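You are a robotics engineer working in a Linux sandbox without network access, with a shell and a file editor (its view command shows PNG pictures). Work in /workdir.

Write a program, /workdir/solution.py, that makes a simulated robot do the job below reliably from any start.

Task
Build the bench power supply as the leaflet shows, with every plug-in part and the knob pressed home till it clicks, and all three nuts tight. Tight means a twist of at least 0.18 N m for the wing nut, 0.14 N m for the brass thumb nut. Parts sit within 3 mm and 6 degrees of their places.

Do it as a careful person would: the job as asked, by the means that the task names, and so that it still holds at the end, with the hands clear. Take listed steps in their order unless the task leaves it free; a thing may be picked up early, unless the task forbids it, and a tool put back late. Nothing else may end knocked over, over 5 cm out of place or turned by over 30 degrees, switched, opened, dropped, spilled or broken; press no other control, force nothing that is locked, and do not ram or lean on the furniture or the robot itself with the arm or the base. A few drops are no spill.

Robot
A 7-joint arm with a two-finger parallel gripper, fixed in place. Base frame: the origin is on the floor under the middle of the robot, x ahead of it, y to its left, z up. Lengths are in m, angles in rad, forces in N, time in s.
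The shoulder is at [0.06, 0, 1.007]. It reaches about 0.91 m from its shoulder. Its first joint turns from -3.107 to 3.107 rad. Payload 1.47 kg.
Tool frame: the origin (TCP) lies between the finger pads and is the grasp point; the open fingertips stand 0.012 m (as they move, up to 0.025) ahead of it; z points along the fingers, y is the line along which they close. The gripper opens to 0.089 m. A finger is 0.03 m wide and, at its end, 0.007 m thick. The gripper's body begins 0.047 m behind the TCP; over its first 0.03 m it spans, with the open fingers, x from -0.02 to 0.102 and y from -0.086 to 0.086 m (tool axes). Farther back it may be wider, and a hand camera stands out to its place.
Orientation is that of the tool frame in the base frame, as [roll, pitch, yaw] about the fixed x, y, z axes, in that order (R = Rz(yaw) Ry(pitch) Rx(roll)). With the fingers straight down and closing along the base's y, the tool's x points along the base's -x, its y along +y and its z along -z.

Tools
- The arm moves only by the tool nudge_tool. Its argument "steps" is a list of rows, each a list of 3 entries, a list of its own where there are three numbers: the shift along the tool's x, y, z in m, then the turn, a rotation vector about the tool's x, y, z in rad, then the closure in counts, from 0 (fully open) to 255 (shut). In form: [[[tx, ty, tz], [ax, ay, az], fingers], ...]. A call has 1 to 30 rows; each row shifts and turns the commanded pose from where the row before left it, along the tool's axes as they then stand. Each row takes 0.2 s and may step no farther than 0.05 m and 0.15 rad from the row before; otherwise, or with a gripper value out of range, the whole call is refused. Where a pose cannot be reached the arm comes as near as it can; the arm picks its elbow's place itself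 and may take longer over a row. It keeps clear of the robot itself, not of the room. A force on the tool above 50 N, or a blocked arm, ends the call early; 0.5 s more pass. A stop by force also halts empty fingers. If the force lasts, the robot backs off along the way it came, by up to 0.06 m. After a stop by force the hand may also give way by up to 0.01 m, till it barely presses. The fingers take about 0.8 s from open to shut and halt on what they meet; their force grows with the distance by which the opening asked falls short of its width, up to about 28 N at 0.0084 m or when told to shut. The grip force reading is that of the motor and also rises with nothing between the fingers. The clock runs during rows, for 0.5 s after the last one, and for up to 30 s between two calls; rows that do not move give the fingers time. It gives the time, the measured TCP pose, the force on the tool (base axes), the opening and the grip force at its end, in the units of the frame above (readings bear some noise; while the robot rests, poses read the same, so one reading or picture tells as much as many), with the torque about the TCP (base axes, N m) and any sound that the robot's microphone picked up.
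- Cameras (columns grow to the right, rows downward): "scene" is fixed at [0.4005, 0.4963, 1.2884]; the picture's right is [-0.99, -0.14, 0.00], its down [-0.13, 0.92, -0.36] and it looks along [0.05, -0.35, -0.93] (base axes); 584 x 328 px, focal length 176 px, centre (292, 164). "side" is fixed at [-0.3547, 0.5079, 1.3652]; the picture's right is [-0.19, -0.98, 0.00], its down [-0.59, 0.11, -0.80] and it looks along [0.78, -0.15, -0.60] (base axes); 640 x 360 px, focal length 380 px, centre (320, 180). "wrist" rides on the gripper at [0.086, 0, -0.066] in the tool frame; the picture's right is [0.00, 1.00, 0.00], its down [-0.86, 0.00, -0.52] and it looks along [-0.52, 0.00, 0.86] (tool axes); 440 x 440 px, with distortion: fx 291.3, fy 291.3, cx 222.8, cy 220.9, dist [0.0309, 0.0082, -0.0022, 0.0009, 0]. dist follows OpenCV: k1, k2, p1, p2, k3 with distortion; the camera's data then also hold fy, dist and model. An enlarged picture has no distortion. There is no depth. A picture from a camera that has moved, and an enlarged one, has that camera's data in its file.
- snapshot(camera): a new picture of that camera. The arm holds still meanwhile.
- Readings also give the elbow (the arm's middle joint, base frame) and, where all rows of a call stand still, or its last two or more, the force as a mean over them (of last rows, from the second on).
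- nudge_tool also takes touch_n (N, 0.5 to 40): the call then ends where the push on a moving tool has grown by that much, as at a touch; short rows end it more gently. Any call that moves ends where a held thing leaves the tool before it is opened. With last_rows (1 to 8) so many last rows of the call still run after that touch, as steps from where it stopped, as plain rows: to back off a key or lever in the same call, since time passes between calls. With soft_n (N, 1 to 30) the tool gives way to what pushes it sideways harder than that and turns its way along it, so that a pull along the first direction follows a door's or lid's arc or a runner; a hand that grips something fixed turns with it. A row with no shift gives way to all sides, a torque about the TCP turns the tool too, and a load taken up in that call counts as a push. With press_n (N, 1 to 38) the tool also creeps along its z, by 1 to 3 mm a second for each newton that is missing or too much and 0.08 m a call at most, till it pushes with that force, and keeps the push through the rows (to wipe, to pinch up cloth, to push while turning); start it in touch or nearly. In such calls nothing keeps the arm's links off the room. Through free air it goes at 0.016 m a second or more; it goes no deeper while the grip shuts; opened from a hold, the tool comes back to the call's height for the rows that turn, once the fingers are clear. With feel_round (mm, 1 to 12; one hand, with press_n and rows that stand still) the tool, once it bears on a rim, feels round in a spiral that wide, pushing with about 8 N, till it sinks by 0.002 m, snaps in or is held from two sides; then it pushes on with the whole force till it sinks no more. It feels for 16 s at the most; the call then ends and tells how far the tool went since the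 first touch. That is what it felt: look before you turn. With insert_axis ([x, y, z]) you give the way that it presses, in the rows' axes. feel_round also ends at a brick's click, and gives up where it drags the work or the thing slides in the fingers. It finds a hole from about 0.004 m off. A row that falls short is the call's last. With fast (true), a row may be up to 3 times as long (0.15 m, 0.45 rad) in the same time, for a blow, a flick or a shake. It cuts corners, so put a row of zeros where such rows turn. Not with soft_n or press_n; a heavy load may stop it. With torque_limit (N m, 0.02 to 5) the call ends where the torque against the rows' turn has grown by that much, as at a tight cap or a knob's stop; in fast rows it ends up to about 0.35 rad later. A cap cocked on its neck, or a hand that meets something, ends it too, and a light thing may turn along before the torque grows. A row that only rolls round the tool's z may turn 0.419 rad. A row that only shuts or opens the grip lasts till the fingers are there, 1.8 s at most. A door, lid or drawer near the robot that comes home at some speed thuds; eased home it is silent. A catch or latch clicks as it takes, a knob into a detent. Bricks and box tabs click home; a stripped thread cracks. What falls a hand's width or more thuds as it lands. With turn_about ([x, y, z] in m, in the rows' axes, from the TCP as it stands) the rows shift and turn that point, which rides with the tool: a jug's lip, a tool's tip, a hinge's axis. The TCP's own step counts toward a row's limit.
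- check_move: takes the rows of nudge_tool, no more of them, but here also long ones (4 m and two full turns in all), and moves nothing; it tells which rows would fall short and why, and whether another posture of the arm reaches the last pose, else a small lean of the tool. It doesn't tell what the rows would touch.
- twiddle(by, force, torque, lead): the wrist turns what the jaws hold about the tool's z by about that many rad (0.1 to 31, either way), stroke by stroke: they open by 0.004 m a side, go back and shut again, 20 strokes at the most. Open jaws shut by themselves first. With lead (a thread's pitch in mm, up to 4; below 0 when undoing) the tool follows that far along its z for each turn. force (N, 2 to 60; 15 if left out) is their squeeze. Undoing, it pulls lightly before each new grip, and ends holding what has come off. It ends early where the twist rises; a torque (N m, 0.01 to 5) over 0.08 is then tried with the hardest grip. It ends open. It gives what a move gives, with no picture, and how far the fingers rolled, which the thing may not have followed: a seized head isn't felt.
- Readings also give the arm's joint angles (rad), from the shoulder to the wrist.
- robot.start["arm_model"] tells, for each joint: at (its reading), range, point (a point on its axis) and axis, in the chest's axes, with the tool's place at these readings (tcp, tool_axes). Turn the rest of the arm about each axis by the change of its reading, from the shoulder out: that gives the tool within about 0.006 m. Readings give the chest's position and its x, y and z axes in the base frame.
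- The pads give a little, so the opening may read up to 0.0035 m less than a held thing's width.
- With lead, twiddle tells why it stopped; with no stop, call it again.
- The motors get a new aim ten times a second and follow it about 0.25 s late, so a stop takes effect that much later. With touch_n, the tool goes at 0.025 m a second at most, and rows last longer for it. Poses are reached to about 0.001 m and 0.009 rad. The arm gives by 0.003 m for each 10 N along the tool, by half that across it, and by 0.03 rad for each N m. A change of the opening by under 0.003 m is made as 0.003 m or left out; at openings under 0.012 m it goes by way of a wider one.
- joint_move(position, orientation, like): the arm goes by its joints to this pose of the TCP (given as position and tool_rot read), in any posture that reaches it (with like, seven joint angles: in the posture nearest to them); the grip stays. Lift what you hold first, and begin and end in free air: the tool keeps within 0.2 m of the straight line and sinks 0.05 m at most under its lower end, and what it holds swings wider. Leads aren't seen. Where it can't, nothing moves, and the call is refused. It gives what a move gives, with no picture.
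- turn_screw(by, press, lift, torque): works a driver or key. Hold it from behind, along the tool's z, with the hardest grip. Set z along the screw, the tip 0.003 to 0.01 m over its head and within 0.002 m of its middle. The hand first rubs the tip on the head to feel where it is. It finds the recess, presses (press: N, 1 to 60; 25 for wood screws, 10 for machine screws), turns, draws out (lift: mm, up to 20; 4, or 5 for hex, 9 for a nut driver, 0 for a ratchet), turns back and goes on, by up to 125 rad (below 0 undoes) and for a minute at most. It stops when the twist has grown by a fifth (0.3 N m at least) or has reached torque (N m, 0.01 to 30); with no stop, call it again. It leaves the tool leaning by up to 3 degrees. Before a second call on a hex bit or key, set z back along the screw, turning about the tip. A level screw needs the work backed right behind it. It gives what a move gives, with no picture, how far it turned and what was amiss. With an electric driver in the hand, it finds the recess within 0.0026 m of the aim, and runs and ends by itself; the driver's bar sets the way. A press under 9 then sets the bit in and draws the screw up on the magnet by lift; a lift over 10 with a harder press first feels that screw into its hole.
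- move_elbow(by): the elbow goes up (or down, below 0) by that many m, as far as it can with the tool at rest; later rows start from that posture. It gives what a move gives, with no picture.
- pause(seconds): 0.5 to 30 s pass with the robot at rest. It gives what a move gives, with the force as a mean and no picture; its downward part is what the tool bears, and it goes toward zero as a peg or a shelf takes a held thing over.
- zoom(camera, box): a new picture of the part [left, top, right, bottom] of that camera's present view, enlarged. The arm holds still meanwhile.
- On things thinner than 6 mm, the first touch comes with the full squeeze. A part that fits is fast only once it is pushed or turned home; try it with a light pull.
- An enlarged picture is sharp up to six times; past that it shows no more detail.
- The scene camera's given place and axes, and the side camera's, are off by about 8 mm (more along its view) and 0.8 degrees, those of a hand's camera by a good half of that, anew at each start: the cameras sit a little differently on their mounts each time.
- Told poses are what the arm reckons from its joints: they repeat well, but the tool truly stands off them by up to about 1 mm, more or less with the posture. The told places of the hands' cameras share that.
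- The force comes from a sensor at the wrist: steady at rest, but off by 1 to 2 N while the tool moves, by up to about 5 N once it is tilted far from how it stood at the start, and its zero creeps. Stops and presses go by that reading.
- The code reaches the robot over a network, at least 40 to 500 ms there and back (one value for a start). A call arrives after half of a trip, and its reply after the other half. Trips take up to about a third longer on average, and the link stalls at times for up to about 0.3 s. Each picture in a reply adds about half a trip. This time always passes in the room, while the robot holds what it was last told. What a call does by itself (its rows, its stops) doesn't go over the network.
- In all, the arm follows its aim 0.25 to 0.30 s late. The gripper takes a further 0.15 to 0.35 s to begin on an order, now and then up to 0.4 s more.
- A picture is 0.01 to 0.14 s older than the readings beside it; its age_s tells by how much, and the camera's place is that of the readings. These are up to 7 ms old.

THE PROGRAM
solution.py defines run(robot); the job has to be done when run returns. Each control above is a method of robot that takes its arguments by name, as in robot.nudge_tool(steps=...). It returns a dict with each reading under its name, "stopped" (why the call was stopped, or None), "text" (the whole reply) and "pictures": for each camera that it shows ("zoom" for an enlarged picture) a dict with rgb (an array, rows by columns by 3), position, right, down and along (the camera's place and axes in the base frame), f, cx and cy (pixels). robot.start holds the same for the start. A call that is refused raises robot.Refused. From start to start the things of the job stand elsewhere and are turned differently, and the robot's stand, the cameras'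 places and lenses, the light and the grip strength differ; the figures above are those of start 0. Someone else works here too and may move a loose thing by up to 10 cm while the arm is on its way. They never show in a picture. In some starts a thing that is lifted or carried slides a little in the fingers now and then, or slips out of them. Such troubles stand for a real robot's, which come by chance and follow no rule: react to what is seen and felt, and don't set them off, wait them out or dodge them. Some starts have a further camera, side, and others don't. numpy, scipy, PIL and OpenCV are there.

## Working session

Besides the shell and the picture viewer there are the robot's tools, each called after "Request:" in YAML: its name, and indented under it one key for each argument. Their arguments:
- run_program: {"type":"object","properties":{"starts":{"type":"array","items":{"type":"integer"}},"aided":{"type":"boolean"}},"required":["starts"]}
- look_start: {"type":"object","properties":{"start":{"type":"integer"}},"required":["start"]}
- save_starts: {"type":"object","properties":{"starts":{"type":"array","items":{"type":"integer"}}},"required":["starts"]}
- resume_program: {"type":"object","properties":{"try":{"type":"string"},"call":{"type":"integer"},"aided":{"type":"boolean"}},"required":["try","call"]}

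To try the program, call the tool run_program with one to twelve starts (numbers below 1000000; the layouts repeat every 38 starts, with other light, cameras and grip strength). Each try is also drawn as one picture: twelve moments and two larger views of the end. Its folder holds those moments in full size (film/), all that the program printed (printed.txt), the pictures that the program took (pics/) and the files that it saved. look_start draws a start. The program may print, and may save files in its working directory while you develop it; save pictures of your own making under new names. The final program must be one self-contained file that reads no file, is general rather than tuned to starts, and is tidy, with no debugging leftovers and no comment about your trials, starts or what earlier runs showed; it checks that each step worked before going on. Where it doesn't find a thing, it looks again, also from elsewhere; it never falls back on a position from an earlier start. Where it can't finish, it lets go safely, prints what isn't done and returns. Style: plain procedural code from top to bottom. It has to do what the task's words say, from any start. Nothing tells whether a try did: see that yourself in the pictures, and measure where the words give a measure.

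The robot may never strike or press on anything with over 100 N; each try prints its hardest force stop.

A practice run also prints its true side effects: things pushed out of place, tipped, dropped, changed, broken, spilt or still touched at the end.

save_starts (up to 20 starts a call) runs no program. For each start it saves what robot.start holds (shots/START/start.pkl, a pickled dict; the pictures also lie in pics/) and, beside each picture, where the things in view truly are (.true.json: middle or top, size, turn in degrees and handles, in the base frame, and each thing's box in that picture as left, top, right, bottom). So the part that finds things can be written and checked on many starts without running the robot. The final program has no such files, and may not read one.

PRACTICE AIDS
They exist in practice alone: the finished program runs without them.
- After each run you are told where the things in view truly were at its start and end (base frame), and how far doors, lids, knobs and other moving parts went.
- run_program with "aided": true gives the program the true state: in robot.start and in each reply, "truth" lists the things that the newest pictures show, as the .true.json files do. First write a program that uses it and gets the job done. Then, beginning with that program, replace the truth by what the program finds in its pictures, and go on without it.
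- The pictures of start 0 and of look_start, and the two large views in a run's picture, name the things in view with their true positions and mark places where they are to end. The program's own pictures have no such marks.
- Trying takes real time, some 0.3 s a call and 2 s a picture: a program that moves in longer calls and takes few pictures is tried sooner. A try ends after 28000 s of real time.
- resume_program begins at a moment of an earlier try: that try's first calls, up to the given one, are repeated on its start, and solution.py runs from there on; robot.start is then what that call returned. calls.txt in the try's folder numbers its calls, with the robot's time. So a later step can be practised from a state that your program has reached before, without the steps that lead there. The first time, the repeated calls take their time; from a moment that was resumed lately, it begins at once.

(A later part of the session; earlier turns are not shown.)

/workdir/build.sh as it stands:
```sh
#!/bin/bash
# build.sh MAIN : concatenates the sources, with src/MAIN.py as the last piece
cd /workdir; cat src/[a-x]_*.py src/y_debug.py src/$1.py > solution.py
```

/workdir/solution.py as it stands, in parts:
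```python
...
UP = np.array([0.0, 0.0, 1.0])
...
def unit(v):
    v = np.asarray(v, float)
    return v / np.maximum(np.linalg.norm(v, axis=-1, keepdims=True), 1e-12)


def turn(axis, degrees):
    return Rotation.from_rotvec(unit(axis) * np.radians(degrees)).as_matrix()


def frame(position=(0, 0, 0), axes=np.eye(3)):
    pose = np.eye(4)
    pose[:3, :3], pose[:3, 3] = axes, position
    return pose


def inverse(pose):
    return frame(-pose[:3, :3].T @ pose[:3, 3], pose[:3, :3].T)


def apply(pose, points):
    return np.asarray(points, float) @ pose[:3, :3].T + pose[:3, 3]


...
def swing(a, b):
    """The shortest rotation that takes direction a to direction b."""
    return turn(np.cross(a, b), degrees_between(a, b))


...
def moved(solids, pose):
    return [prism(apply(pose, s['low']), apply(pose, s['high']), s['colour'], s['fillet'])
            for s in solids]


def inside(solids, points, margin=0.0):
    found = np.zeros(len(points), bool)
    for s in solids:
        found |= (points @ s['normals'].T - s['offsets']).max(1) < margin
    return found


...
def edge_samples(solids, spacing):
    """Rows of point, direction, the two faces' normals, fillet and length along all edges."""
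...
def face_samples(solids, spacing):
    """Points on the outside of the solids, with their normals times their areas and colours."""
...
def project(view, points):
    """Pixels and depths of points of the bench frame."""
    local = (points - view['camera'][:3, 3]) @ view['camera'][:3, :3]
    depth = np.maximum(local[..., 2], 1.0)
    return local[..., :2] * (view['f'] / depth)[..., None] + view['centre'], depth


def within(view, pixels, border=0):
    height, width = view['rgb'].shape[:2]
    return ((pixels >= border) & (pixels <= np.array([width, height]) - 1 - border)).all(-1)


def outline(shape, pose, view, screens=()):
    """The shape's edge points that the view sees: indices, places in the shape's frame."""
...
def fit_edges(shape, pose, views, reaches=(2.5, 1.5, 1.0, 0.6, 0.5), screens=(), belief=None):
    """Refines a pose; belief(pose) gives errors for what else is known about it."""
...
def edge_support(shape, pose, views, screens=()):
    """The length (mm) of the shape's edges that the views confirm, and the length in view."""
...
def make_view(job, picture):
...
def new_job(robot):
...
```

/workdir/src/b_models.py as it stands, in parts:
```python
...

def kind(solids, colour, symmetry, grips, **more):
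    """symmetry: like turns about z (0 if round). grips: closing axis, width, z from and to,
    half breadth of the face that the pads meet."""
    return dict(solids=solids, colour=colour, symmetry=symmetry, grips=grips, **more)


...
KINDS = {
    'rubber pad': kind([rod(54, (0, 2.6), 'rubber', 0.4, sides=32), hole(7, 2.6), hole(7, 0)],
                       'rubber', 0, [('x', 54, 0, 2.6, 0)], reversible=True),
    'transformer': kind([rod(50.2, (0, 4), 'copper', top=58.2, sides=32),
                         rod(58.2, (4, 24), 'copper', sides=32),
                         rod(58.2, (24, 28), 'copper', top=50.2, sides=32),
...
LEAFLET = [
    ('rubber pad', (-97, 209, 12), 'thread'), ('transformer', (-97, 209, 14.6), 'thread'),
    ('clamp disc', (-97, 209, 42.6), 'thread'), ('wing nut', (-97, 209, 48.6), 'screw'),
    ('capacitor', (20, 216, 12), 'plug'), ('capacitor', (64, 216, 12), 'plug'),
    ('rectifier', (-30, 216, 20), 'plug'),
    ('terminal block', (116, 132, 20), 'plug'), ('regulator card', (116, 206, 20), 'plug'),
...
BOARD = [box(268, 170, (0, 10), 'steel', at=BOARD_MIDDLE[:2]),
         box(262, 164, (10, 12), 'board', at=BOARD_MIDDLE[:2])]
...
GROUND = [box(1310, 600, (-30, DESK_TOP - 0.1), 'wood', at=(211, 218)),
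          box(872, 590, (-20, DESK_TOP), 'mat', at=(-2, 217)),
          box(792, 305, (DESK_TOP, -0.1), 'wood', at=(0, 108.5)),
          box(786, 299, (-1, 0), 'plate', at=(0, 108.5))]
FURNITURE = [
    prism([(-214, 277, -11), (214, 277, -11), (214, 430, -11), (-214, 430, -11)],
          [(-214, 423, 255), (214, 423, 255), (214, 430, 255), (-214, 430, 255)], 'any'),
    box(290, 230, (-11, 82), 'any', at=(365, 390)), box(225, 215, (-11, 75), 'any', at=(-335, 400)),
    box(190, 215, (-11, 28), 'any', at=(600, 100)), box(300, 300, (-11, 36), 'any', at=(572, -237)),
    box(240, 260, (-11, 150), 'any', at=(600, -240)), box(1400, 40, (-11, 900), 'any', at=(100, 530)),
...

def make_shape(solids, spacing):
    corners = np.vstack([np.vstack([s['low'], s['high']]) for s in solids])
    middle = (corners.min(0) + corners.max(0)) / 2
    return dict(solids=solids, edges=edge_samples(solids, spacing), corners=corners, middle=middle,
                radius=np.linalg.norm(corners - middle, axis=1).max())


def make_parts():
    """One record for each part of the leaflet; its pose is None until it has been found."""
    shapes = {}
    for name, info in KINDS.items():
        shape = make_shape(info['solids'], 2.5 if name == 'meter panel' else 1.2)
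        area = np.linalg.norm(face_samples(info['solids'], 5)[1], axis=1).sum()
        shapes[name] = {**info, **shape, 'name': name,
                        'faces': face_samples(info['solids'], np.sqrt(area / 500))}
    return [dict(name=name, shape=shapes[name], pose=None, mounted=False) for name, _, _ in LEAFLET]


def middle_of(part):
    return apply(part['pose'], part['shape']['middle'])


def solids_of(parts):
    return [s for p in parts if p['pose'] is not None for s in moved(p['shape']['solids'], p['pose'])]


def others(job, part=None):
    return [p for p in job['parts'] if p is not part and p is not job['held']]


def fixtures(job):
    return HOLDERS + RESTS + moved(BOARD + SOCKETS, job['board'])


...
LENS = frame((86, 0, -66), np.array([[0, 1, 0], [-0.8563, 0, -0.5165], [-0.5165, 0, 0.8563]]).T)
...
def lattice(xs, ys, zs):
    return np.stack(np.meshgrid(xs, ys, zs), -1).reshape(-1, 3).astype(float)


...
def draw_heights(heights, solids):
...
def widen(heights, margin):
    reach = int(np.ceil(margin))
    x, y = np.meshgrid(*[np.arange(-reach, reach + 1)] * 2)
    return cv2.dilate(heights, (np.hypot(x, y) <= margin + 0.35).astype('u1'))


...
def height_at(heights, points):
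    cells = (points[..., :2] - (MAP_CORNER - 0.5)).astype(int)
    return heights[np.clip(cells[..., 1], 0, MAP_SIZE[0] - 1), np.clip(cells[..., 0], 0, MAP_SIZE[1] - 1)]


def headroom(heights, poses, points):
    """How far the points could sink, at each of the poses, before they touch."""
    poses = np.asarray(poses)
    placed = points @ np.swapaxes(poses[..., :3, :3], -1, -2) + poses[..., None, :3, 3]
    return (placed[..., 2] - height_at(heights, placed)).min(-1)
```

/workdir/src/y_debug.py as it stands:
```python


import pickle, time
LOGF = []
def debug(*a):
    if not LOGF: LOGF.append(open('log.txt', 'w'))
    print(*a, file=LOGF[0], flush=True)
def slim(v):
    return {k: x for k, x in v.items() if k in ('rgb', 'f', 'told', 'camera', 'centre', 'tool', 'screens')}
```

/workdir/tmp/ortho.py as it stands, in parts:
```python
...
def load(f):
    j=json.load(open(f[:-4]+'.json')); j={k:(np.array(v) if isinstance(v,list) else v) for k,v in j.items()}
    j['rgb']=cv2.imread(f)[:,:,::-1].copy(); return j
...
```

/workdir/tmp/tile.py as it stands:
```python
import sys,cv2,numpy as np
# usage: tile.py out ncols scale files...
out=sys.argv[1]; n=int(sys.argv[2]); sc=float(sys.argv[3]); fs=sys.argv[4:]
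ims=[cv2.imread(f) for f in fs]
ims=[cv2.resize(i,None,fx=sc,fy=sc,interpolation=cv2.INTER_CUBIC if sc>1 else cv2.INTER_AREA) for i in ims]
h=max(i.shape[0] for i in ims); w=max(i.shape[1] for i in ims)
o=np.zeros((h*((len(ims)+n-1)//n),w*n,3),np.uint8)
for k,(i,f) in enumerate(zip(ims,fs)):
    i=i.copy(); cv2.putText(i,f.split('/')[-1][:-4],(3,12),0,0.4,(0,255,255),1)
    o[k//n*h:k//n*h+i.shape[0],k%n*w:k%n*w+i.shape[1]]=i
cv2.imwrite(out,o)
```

View /workdir/tmp/t.png

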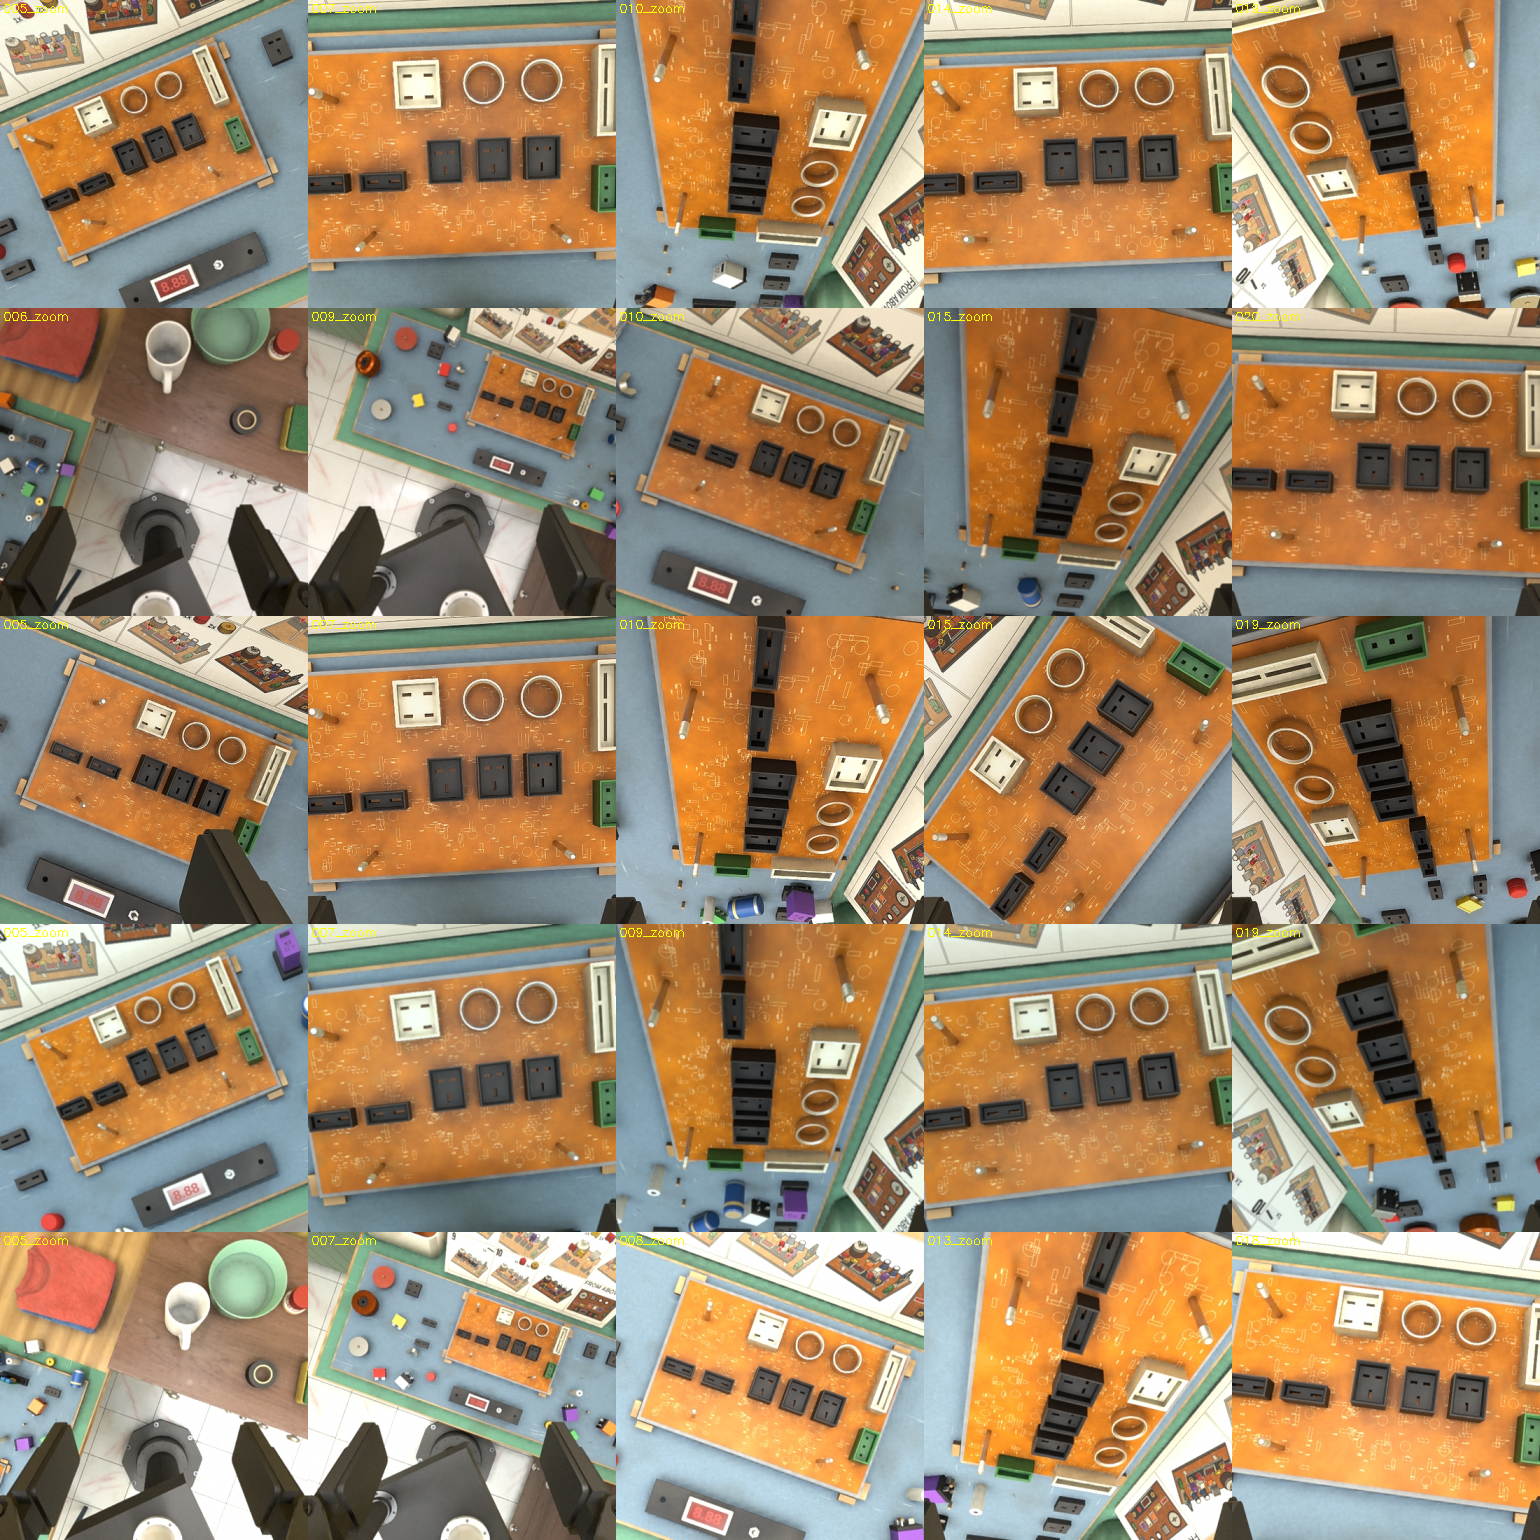

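```bash
cd /workdir && cat > tmp/hs.py <<'E'
import sys,pickle,numpy as np,cv2,glob
sys.path.insert(0,'/workdir')
fs=sorted(glob.glob('runs/0[01]*/survey.pkl'))
REF=np.array([110,140,175.])
pl=np.full((520,1460,3),128,'u1'); pv=np.full((520,1460,3),128,'u1'); pg=np.full((520,520,3),128,'u1')
for f in fs:
    D=pickle.load(open(f,'rb')); ms=[]
    for z in ('left','right'):
        for v in D['V'][z]:
            t=cv2.GaussianBlur(v['rgb'].astype('f4'),(0,0),1.0); r,g,b=np.moveaxis(t+1,2,0)
            m=(b>1.2*r)&(b>1.03*g)&(b<2.1*r)&(g>1.08*r)&(b>60)
            p=np.median(t[m],0); ms.append(np.r_[p,m.mean()])
            n=t*(REF/p).astype('f4'); gx=np.linalg.norm(cv2.morphologyEx(t,cv2.MORPH_GRADIENT,np.ones((3,3))),axis=2)
            hsv=cv2.cvtColor(n/255,cv2.COLOR_RGB2HSV); k=(gx<16)&(np.random.rand(*gx.shape)<0.25)
            h,s,vv=hsv[k].T; c=np.clip(n[k],0,255)[:,::-1]
            x=(((h+30)%360)*4).astype(int)+10
            pl[510-(s*500).astype(int),x]=c
            q=s>0.25
            pv[510-(np.clip(vv[q],0,1.4)*360).astype(int),x[q]]=c[q]
    ms=np.array(ms); print(f,np.round(ms[:,:3].min(0)),np.round(ms[:,:3].max(0)),np.round((ms[:,0]/ms[:,2]).mean(),3),np.round((ms[:,0]/ms[:,2]).std(),3),np.round((ms[:,1]/ms[:,2]).mean(),3),ms[:,3].min().round(2))
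for im,sc in((pl,500),(pv,360)):
    for h in range(-30,330,10):
        x=(h+30)*4+10; cv2.line(im,(x,510),(x,515),(0,0,0)); cv2.putText(im,str(h),(x-8,12),0,0.35,(0,0,0))
        if h%30==0: im[::6,x]=0
    for y in np.arange(0,1.41,0.1):
        if y*sc<505: cv2.putText(im,'%.1f'%y,(0,int(510-y*sc)),0,0.35,(0,0,0)); im[int(510-y*sc),::8]=0
cv2.imwrite('tmp/t.png',np.vstack([pl,pv]))
E
python3 tmp/hs.py
```

```text
runs/009_start0/survey.pkl [114. 133. 145.] [159. 181. 201.] 0.788 0.006 0.904 0.24
runs/010_start1/survey.pkl [147. 171. 182.] [183. 210. 222.] 0.813 0.009 0.941 0.17
runs/010_start10/survey.pkl [117. 133. 146.] [153. 173. 190.] 0.8 0.006 0.912 0.23
runs/010_start2/survey.pkl [ 91. 114. 131.] [156. 169. 214.] 0.736 0.103 0.857 0.0
runs/010_start4/survey.pkl [ 93. 108. 118.] [126. 150. 165.] 0.771 0.011 0.913 0.21
runs/010_start7/survey.pkl [ 76.  96. 118.] [128. 144. 155.] 0.737 0.094 0.876 0.0
runs/010_start9/survey.pkl [ 98. 119. 139.] [145. 174. 201.] 0.724 0.006 0.872 0.25
```

View /workdir/tmp/t.png

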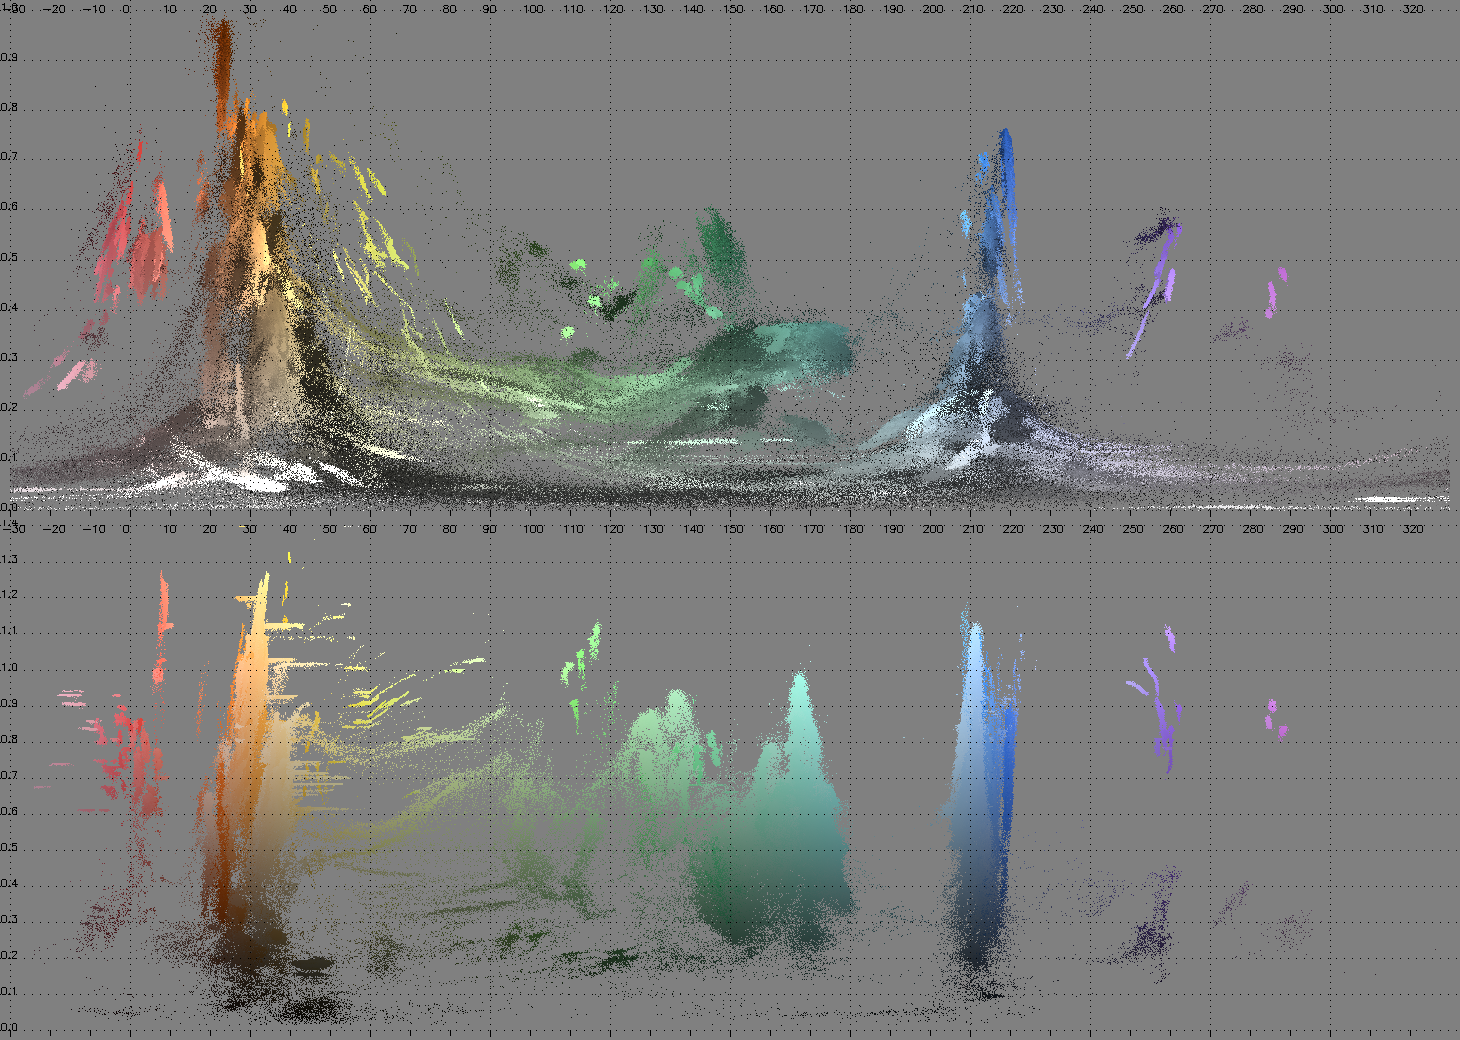

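```bash
cd /workdir && F=""; for s in 2 7 1; do F="$F $(ls runs/010_start$s/pics/*zoom.png | tail -17 | head -16)"; done; python3 tmp/tile.py tmp/t.png 8 0.5 $F
```

```text
(no output)
```

View /workdir/tmp/t.png

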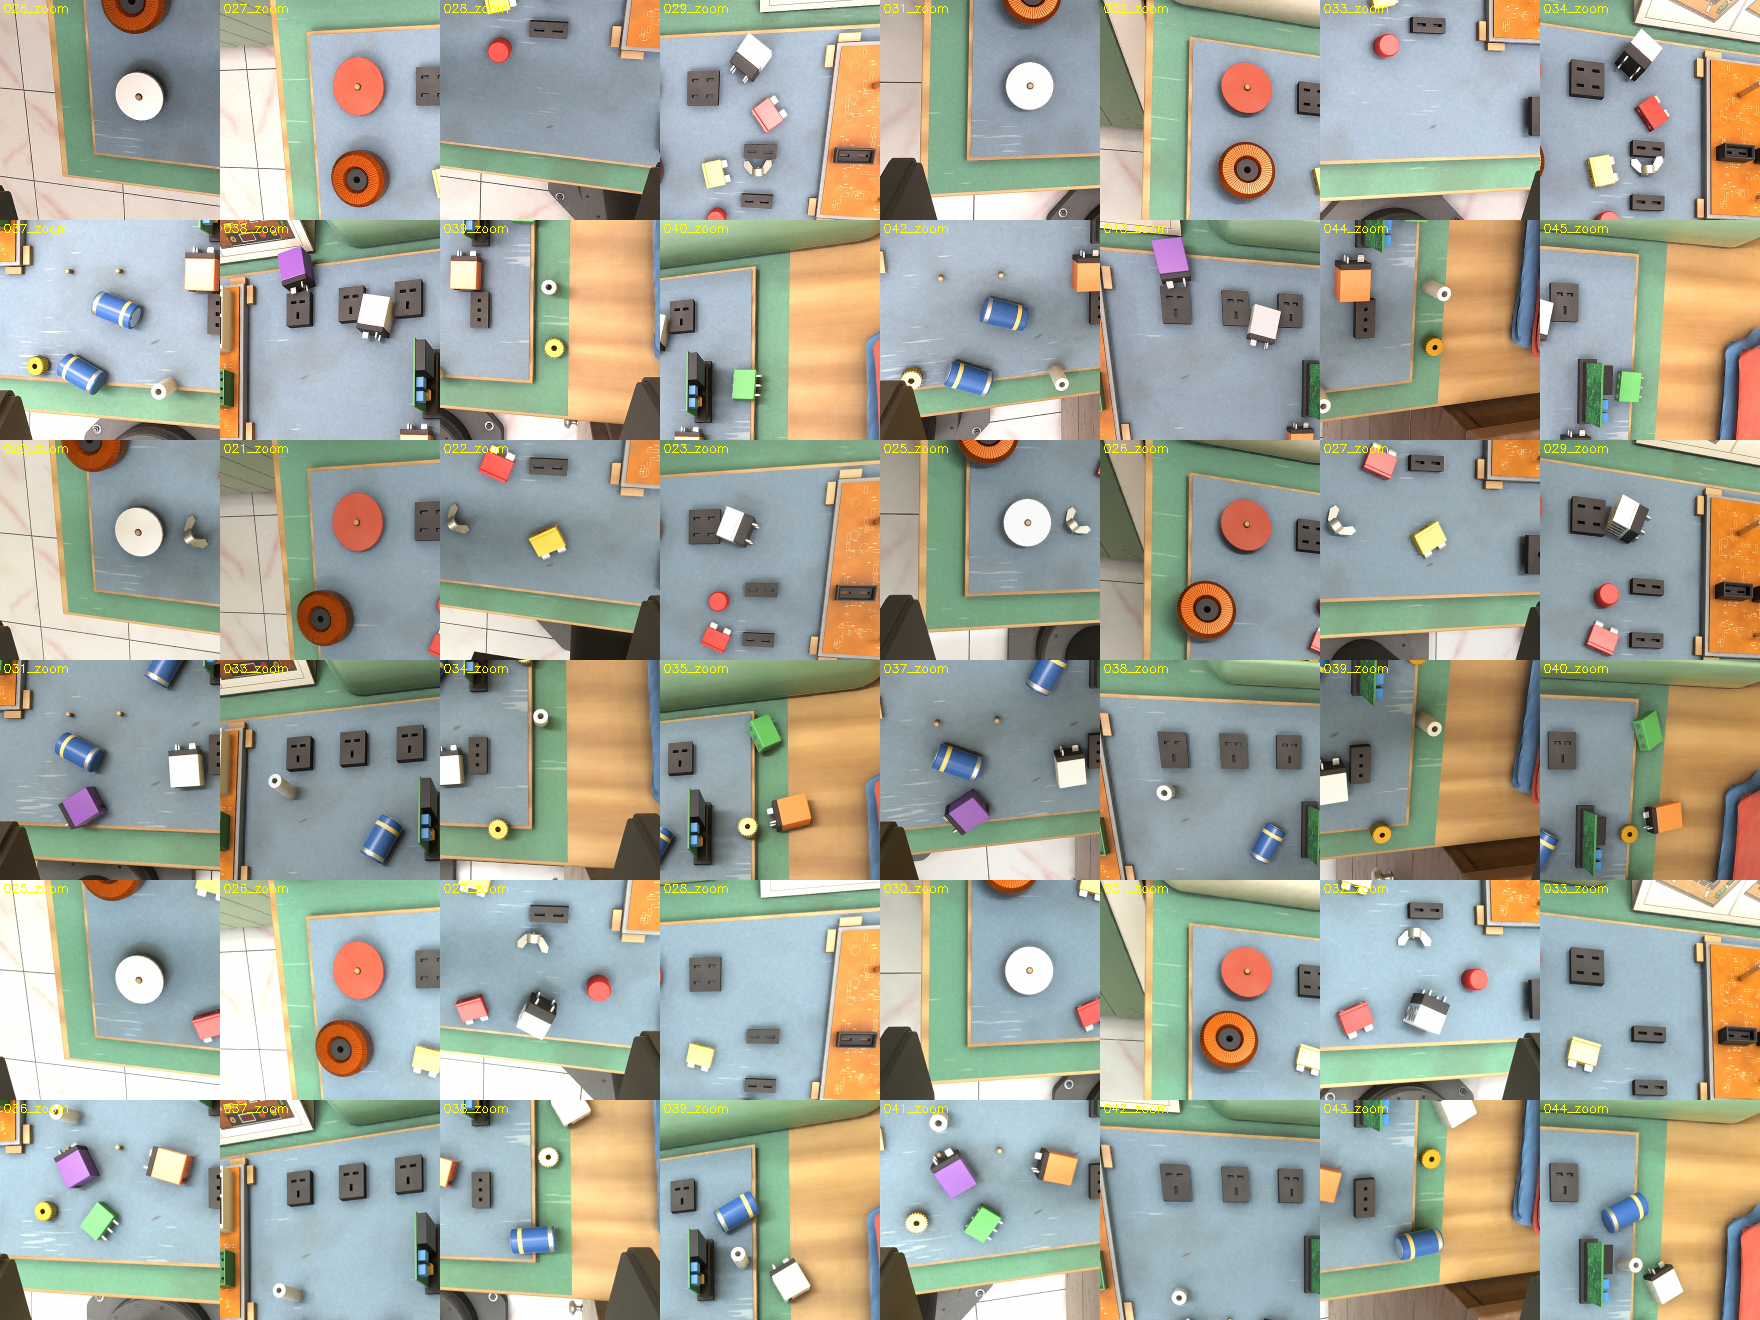

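```bash
cd /workdir && cat > src/d_find.py <<'E'


# ---------------------------------------------------------------- finding a shape by its colours

# How each material looks, from shade to gleam, in a picture where the plate is PLATE.
PLATE = np.array([125.0, 145.0, 165.0])
LOOKS = {
    'plate': [(45, 54, 62), (125, 145, 165), (165, 185, 203)],
    'mat': [(35, 55, 42), (100, 155, 120), (135, 195, 155)],
    'wood': [(70, 50, 28), (205, 160, 105), (250, 210, 150)],
    'board': [(90, 45, 12), (225, 130, 45), (250, 175, 100)],
    'black': [(10, 9, 7), (50, 48, 48), (105, 103, 105)],
    'hole': [(10, 9, 7), (70, 68, 65)],
    'core': [(60, 20, 3), (20, 15, 12), (85, 83, 85)],
    'white': [(85, 82, 72), (160, 155, 142), (250, 248, 240), (310, 310, 305)],
    'steel': [(45, 45, 42), (120, 112, 92), (190, 180, 160), (330, 330, 330), (200, 205, 210), (90, 105, 118)],
    'red': [(65, 14, 12), (220, 60, 58), (255, 110, 105), (290, 185, 185)],
    'rubber': [(65, 22, 15), (205, 85, 72), (240, 130, 115)],
    'copper': [(35, 12, 3), (185, 80, 15), (255, 160, 90)],
    'orange': [(85, 42, 12), (255, 155, 65), (300, 215, 155)],
    'yellow': [(90, 75, 18), (260, 225, 85), (310, 290, 185)],
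    'brass': [(65, 45, 10), (215, 160, 45), (290, 260, 110), (330, 330, 260)],
    'green': [(22, 52, 20), (100, 195, 100), (160, 240, 160)],
    'card': [(12, 35, 14), (55, 130, 70), (110, 180, 120)],
    'blue': [(14, 26, 55), (55, 105, 195), (125, 170, 235)],
    'purple': [(35, 16, 50), (150, 85, 205), (205, 155, 245)],
}
MATERIALS = list(LOOKS)
BACKGROUNDS = ('wood', 'mat', 'plate', 'board')


def likelihoods(gain):
    """For 32 levels of red, green and blue, the log-likelihood of each material."""
    levels = lattice(*[np.arange(32) * 8 + 3.5] * 3)[:, [1, 0, 2]].astype('f4')
    table = []
    for looks in LOOKS.values():
        chain = np.vstack([np.linspace(a, b, int(np.abs(np.subtract(a, b)).max() / 9) + 2)
                           for a, b in zip(looks, looks[1:])])
        chain = np.minimum(chain * gain, 252).astype('f4')
        squares = np.sum(levels ** 2, 1)[:, None] - 2 * levels @ chain.T + np.sum(chain ** 2, 1)
        table.append(-0.5 * (squares / (4.5 + 0.035 * chain.max(1)) ** 2).min(1))
    return np.maximum(np.array(table).T, -8)


def paint(view, picture, solid, value):
    """Fills the solid's silhouette."""
    corners = np.vstack([solid['low'], solid['high']])
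    depth = (corners - view['camera'][:3, 3]) @ view['camera'][:3, 2] - 15
    front, back = depth > 0, depth <= 0
    if front.any():
        share = (depth[front, None] / (depth[front, None] - depth[back]))[..., None]
        cuts = corners[front, None] * (1 - share) + corners[back] * share
        pixels = project(view, np.vstack([corners[front], cuts.reshape(-1, 3)]))[0]
        if (pixels.max(0) > 0).all() and (pixels.min(0) < picture.shape[::-1]).all():
            cv2.fillConvexPoly(picture, cv2.convexHull(np.round(pixels).astype('i4')), value)


def read_colours(job, view):
    """Sets the view's colour table, with the exposure taken from the bench's own surfaces."""
    ground = np.full(view['rgb'].shape[:2], 255, 'u1')
    for solid in GROUND + moved(BOARD, job['board']) + view['screens']:
        paint(view, ground, solid, MATERIALS.index(solid['colour']) if solid['colour'] in LOOKS else 255)
    ratios = [np.ones(1)]
    for name in BACKGROUNDS:
        ratio = view['tone'][::3, ::3][ground[::3, ::3] == MATERIALS.index(name)] / LOOKS[name][1] / job['cast']
        ratios.append(ratio[ratio.max(1) < 1.3 * ratio.min(1), 1])
    levels = view['tone'].astype('i4') // 8
    view.update(ground=ground, table=likelihoods(job['cast'] * np.median(np.concatenate(ratios))),
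                levels=levels @ [1024, 32, 1], gain=job['cast'] * np.median(np.concatenate(ratios)))


def expect(job, view, solids):
    """Sets, for each pixel, how well it is explained without the shape that is sought."""
    if 'table' not in view:
        read_colours(job, view)
    table, levels = view['table'], view['levels']
    explained = np.where(view['ground'] == 255, -1.0, np.maximum(table.max(1) - 2.5, -4)[levels])
    grow = np.ones((5, 5))
    for name in {s['colour'] for s in solids} | set(BACKGROUNDS):
        mask = (view['ground'] == MATERIALS.index(name) if name in LOOKS else levels < 0).astype('u1')
        for solid in solids:
            if solid['colour'] == name:
                paint(view, mask, solid, 1)
        mask = cv2.dilate(mask, grow) > 0
        fits = table[levels[mask], MATERIALS.index(name)] if name in LOOKS else -1.0
        explained[mask] = np.maximum(explained[mask], fits)
    blind = np.ones(levels.shape, 'u1')
    blind[1:-1, 1:-1] = 0
    for solid in view['screens']:
        paint(view, blind, solid, 1)
    view.update(explained=explained.astype('f4'), open=1 - blind)


def evidence(view, points, materials):
    """How much each point's pixel speaks for its material, and whether it is in sight."""
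    pixels = project(view, points)[0] + 0.5
    height, width = view['levels'].shape
    at = (np.clip(pixels[..., 1], 0, height - 1).astype('i4') * width
          + np.clip(pixels[..., 0], 0, width - 1).astype('i4'))
    fits = view['table'].take(view['levels'].take(at) * len(MATERIALS) + materials)
    return np.maximum(fits - view['explained'].take(at), -2.5), view['open'].take(at)


def colour_scores(shape, poses, views):
    """The evidence over the shape's silhouette at each pose, and the silhouette's area (mm2)."""
    points, areas, materials = shape['faces']
    turned = np.swapaxes(poses[:, :3, :3], 1, 2).astype('f4')
    points, areas = points @ turned + poses[:, None, :3, 3].astype('f4'), areas @ turned
    score = area = 0.0
    for view in views:
        rays = view['camera'][:3, 3].astype('f4') - points
        facing = np.einsum('ijk,ijk->ij', areas, rays) / np.linalg.norm(rays[:, :1], axis=2)
        value, in_sight = evidence(view, points, materials)
        weight = np.maximum(facing, 0) * in_sight
        score, area = score + np.sum(weight * value, 1), area + weight.sum(1)
    return score, area


def jiggle(poses, centre, shifts, turns):
    """Copies of each pose, shifted at random and turned at random about the shape's centre."""
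    random = np.random.default_rng(int(abs(poses.sum()) * 1e3))
    poses = np.repeat(poses[:, None], 24, 1)
    sizes = random.uniform(0.2, 1, (*poses.shape[:2], 1)) * (np.arange(24) > 0)[:, None]
    spin = Rotation.from_rotvec((random.normal(size=(*poses.shape[:2], 3)) * sizes
                                 * np.radians(turns)).reshape(-1, 3)).as_matrix()
    pivots = poses[..., :3, :3] @ centre + poses[..., :3, 3]
    poses[..., :3, :3] = spin.reshape(*poses.shape[:2], 3, 3) @ poses[..., :3, :3]
    poses[..., :3, 3] = (pivots + random.normal(size=pivots.shape) * sizes * shifts
                         - poses[..., :3, :3] @ centre)
    return poses


def climb(poses, centre, score, shifts, turns, rounds=12):
    """Random hill climbing from each of the poses."""
    for size in np.geomspace(1, 0.2, rounds):
        tries = jiggle(poses, centre, np.multiply(shifts, size), np.multiply(turns, size))
        scores = score(tries.reshape(-1, 4, 4)).reshape(len(poses), -1)
        poses = tries[np.arange(len(poses)), scores.argmax(1)]
    return poses, scores.max(1)


def resting_turns(shape):
    """One rotation for each side that the shape can rest on, the upright one first."""
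    ups = [(0, 0, 1), (0, 0, -1), (0, 1, 0), (1, 0, 0), (0, -1, 0), (-1, 0, 0)]
    ups = ups[:{0: 3, 1: 6, 2: 4}[shape['symmetry']]]
    turns = [np.eye(3), turn((1, 0, 0), 180), *[swing(up, UP) for up in ups[2:]]]
    return turns[:1] + turns[2:] if shape.get('reversible') else turns


def settle(shape, poses, heights):
    poses = poses.copy()
    poses[..., 2, 3] -= headroom(heights, poses, shape['hull'])
    return poses


def likely_places(shape, views, floor, low, high):
    """Up to four places within the bounds where the shape's main colour is seen."""
    xs, ys = np.arange(low[0], high[0], 2.0), np.arange(low[1], high[1], 2.0)
    grid = lattice(xs, ys, [0])
    grid[:, 2] = height_at(floor[0], grid) + min(shape['radius'] / 2, 14)
    total, count = 0.0, 0.5
    for view in views:
        value, in_sight = evidence(view, grid, MATERIALS.index(shape['colour']))
        total, count = total + np.maximum(value, -0.3) * in_sight, count + in_sight
    heat = cv2.GaussianBlur((total / count).reshape(len(ys), len(xs)), (0, 0), min(shape['radius'] / 5, 6))
    peaks = np.flatnonzero((heat == cv2.dilate(heat, np.ones((13, 13)))) & (heat > max(0.1, 0.3 * heat.max())))
    return grid[peaks[np.argsort(-heat.flat[peaks])[:4]]]


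def seeing(views, point):
    return [v for v in views if within(v, project(v, point)[0], -30)]


def search_near(shape, place, views, floor):
    """The best few poses of the shape near a place, resting on the floor or leaning."""
    def score(poses):
        sunk, afloat = (-headroom(floor[0], poses, shape['hull']), headroom(floor[1], poses, shape['hull']))
        gap = np.maximum(np.maximum(sunk, afloat) - 1, 0)
        return colour_scores(shape, poses, views)[0] - gap * shape['radius'] * 2 * len(views)

    starts = []
    for rest in resting_turns(shape):
        yaws = range(0, 360, 20) if shape['symmetry'] or abs(rest[2, 2]) < 0.5 else [0]
        poses = np.array([frame(place + (x, y, 0), turn(UP, yaw) @ rest) @ frame(-shape['middle'])
                          for yaw in yaws for x in (-6, 0, 6) for y in (-6, 0, 6)])
        poses = settle(shape, poses, floor[0])
        scores = score(poses).reshape(len(yaws), 9)
        best = scores.max(1)
        peaks = np.flatnonzero((best >= np.roll(best, 1)) & (best >= np.roll(best, -1)))
        starts += [poses[9 * i + scores[i].argmax()] for i in sorted(peaks, key=lambda i: -best[i])[:4]]
    poses, scores = climb(np.array(starts), shape['middle'], score, 3.0, (10, 10, 10), 5)
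    poses, scores = climb(poses[np.argsort(-scores)[:8]], shape['middle'], score, 1.8, (8, 8, 6), 12)
    return poses[np.argsort(-scores)], -np.sort(-scores)


def merit(shape, pose, views, screens):
    """Colour and edge evidence for a pose, in all and as shares of what could be had."""
    score, area = colour_scores(shape, pose[None], views)
    confirmed, length = edge_support(shape, pose, views, screens)
    return dict(pose=pose, total=score[0] + 4 * (confirmed - 0.4 * length), area=area[0],
                colour=score[0] / (area[0] + 1) / 2.5, edges=confirmed / (length + 1))


def floor_of(job):
    """The height of the fixed things, narrowed and widened a little."""
    heights = draw_heights(job['ground'].copy(), fixtures(job))
    return -widen(-heights, 1.5), widen(heights, 1.5)


def near(solids, point, distance):
    return [s for s in solids if np.max(s['normals'] @ point - s['offsets']) < distance]


def find_part(job, part, views, low, high):
    """The best pose of a part within the bounds, as merit() gives it, or None."""
    shape, known = part['shape'], fixtures(job) + solids_of(others(job, part))
    for view in views:
        expect(job, view, known + FURNITURE)
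    found = []
    for place in likely_places(shape, views, job['floor'], low, high):
        found += zip(*search_near(shape, place, seeing(views, place), job['floor']))
    found.sort(key=lambda f: -f[1])
    rated = []
    for pose, score in found[:6]:
        if score > max(0, 0.7 * found[0][1]):
            middle = apply(pose, shape['middle'])
            close, screens = seeing(views, middle), near(known, middle, 45)
            pose = fit_edges(shape, pose, close, (1.8, 1.2, 0.9, 0.7), screens)
            rated.append(merit(shape, pose, close, screens))
    return max(rated, key=lambda r: r['total'], default=None)
E
python3 - <<'E'
s=open('/workdir/src/b_models.py').read()
old=s[s.index("def make_shape"):s.index("def middle_of")]
new='''def make_shape(solids, spacing):
    """Solids with samples of their edges and of their coloured faces."""
    corners = np.vstack([np.vstack([s['low'], s['high']]) for s in solids])
    middle = (corners.min(0) + corners.max(0)) / 2
    area = np.linalg.norm(face_samples(solids, 5)[1], axis=1).sum()
    points, areas, colours = face_samples(solids, np.sqrt(area / 450))
    shown = np.isin(colours, MATERIALS) & ~inside(solids, points + 4.2 * unit(areas))
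    edges = edge_samples(solids, spacing)
    return dict(solids=solids, edges=edges, corners=corners, middle=middle,
                radius=np.linalg.norm(corners - middle, axis=1).max(),
                hull=np.vstack([edges[::len(edges) // 90 + 1, :3], corners[::len(corners) // 70 + 1]]),
                faces=(points[shown].astype('f4'), areas[shown].astype('f4'),
                       np.array([MATERIALS.index(c) for c in colours[shown]])))


def make_parts():
    """One record for each part of the leaflet; its pose is None until it has been found."""
    shapes = {name: {**info, **make_shape(info['solids'], 2.5 if name == 'meter panel' else 1.2)}
              for name, info in KINDS.items()}
    return [dict(name=name, shape=shapes[name], pose=None, mounted=False) for name, _, _ in LEAFLET]


'''
s=s.replace(old,new)
open('/workdir/src/b_models.py','w').write(s)
E
cat > tmp/off.py <<'E'
# offline helpers
import sys,pickle,glob,json,time,os,numpy as np,cv2
sys.path.insert(0,'/workdir')
import solution as S
from solution import *
np.set_printoptions(suppress=True,precision=2,linewidth=170)
class R: pass
def fatten(v):
    v=dict(v); t=v['rgb'].astype('f4'); v['tone']=cv2.GaussianBlur(t,(0,0),0.7); v['smooth']=cv2.GaussianBlur(t,(0,0),1.6); return v
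def mkjob(s):
    r=R(); r.start=pickle.load(open(f'/workdir/shots/{s%38 if s%38<20 else 0}/start.pkl','rb')); return new_job(r)
def overlay(view,items,scale=2,screens=()):
    im=cv2.resize(view['rgb'][...,::-1],None,fx=scale,fy=scale,interpolation=cv2.INTER_CUBIC)
    for shape,pose,*col in items:
        seen,pts=outline(shape,pose,view,screens)
        for p in (project(view,apply(pose,pts))[0]+0.5)*scale-0.5:
            cv2.circle(im,tuple(np.round(p).astype(int)),0 if scale<3 else 1,col[0] if col else (255,0,255),-1)
    return im
def crop(view,shape,pose,size=150,r=None):
    c,d=project(view,apply(pose,shape['middle'])); h=(r or shape['radius']*1.35)*view['f']/d; k=size/2/h
    M=np.array([[k,0,size/2-k*c[0]],[0,k,size/2-k*c[1]]])
    im=cv2.warpAffine(np.ascontiguousarray(view['rgb'][...,::-1]),M,(size,size),flags=cv2.INTER_CUBIC)
    seen,pts=outline(shape,pose,view)
    for p in project(view,apply(pose,pts))[0]*k+M[:,2]:
        cv2.circle(im,tuple(np.round(p).astype(int)),0,(255,0,255) if shape.get('colour') not in('purple','red') else (0,255,0),-1)
    return im
def sheet(ims,n,out='/workdir/tmp/t.png'):
    h=max(i.shape[0] for i in ims); w=max(i.shape[1] for i in ims)
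    o=np.zeros((h*((len(ims)+n-1)//n),w*n,3),np.uint8)
    for k,i in enumerate(ims): o[k//n*h:k//n*h+i.shape[0],k%n*w:k%n*w+i.shape[1]]=i
    cv2.imwrite(out,o)
def label(im,t,y=11):
    cv2.putText(im,t,(2,y),0,0.38,(0,0,0),2); cv2.putText(im,t,(2,y),0,0.38,(0,255,255),1); return im
def picview(job,path,gap=89):
    d=json.load(open(path[:-4]+'.json')); d['rgb']=cv2.imread(path)[...,::-1].copy()
    axes=Rotation.from_matrix(np.array([d['right'],d['down'],d['along']]).T).as_matrix()
    tool=frame(np.array(d['position'])*1000,axes)@inverse(frame((85.7,0.9,-67.3),LENS[:3,:3]))
    job['reply']=dict(position=tool[:3,3]/1000,tool_rot=Rotation.from_matrix(tool[:3,:3]).as_euler('xyz'),finger_gap=gap/1000)
    return make_view(job,d)
E
./build.sh z_survey; python3 -c "
import sys; sys.path.insert(0,'tmp')
from off import *
t=time.time(); j=mkjob(0); print(time.time()-t)
for p in j['parts']: print(p['name'],len(p['shape']['faces'][0]),len(p['shape']['edges']),len(p['shape']['hull']),end='; ')
print(len(j['sockets']['faces'][0]))
t=time.time(); T=likelihoods(np.ones(3)); print(time.time()-t, MATERIALS[T[(220//8)*1024+(60//8)*32+58//8].argmax()])
"
```

```text
0.6000757217407227
rubber pad 528 384 141; transformer 468 1872 152; clamp disc 422 736 146; wing nut 550 426 134; capacitor 550 1652 155; capacitor 550 1652 155; rectifier 284 1476 135; terminal block 505 440 140; regulator card 457 1192 142; purple relay 488 612 136; white relay 488 612 136; orange relay 488 612 136; yellow fuse 438 428 118; red fuse 438 428 118; spacer 642 932 145; spacer 642 932 145; meter panel 542 796 137; knob 424 760 152; thumb nut 502 512 145; thumb nut 502 512 145; 404
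0.11409878730773926 red
```

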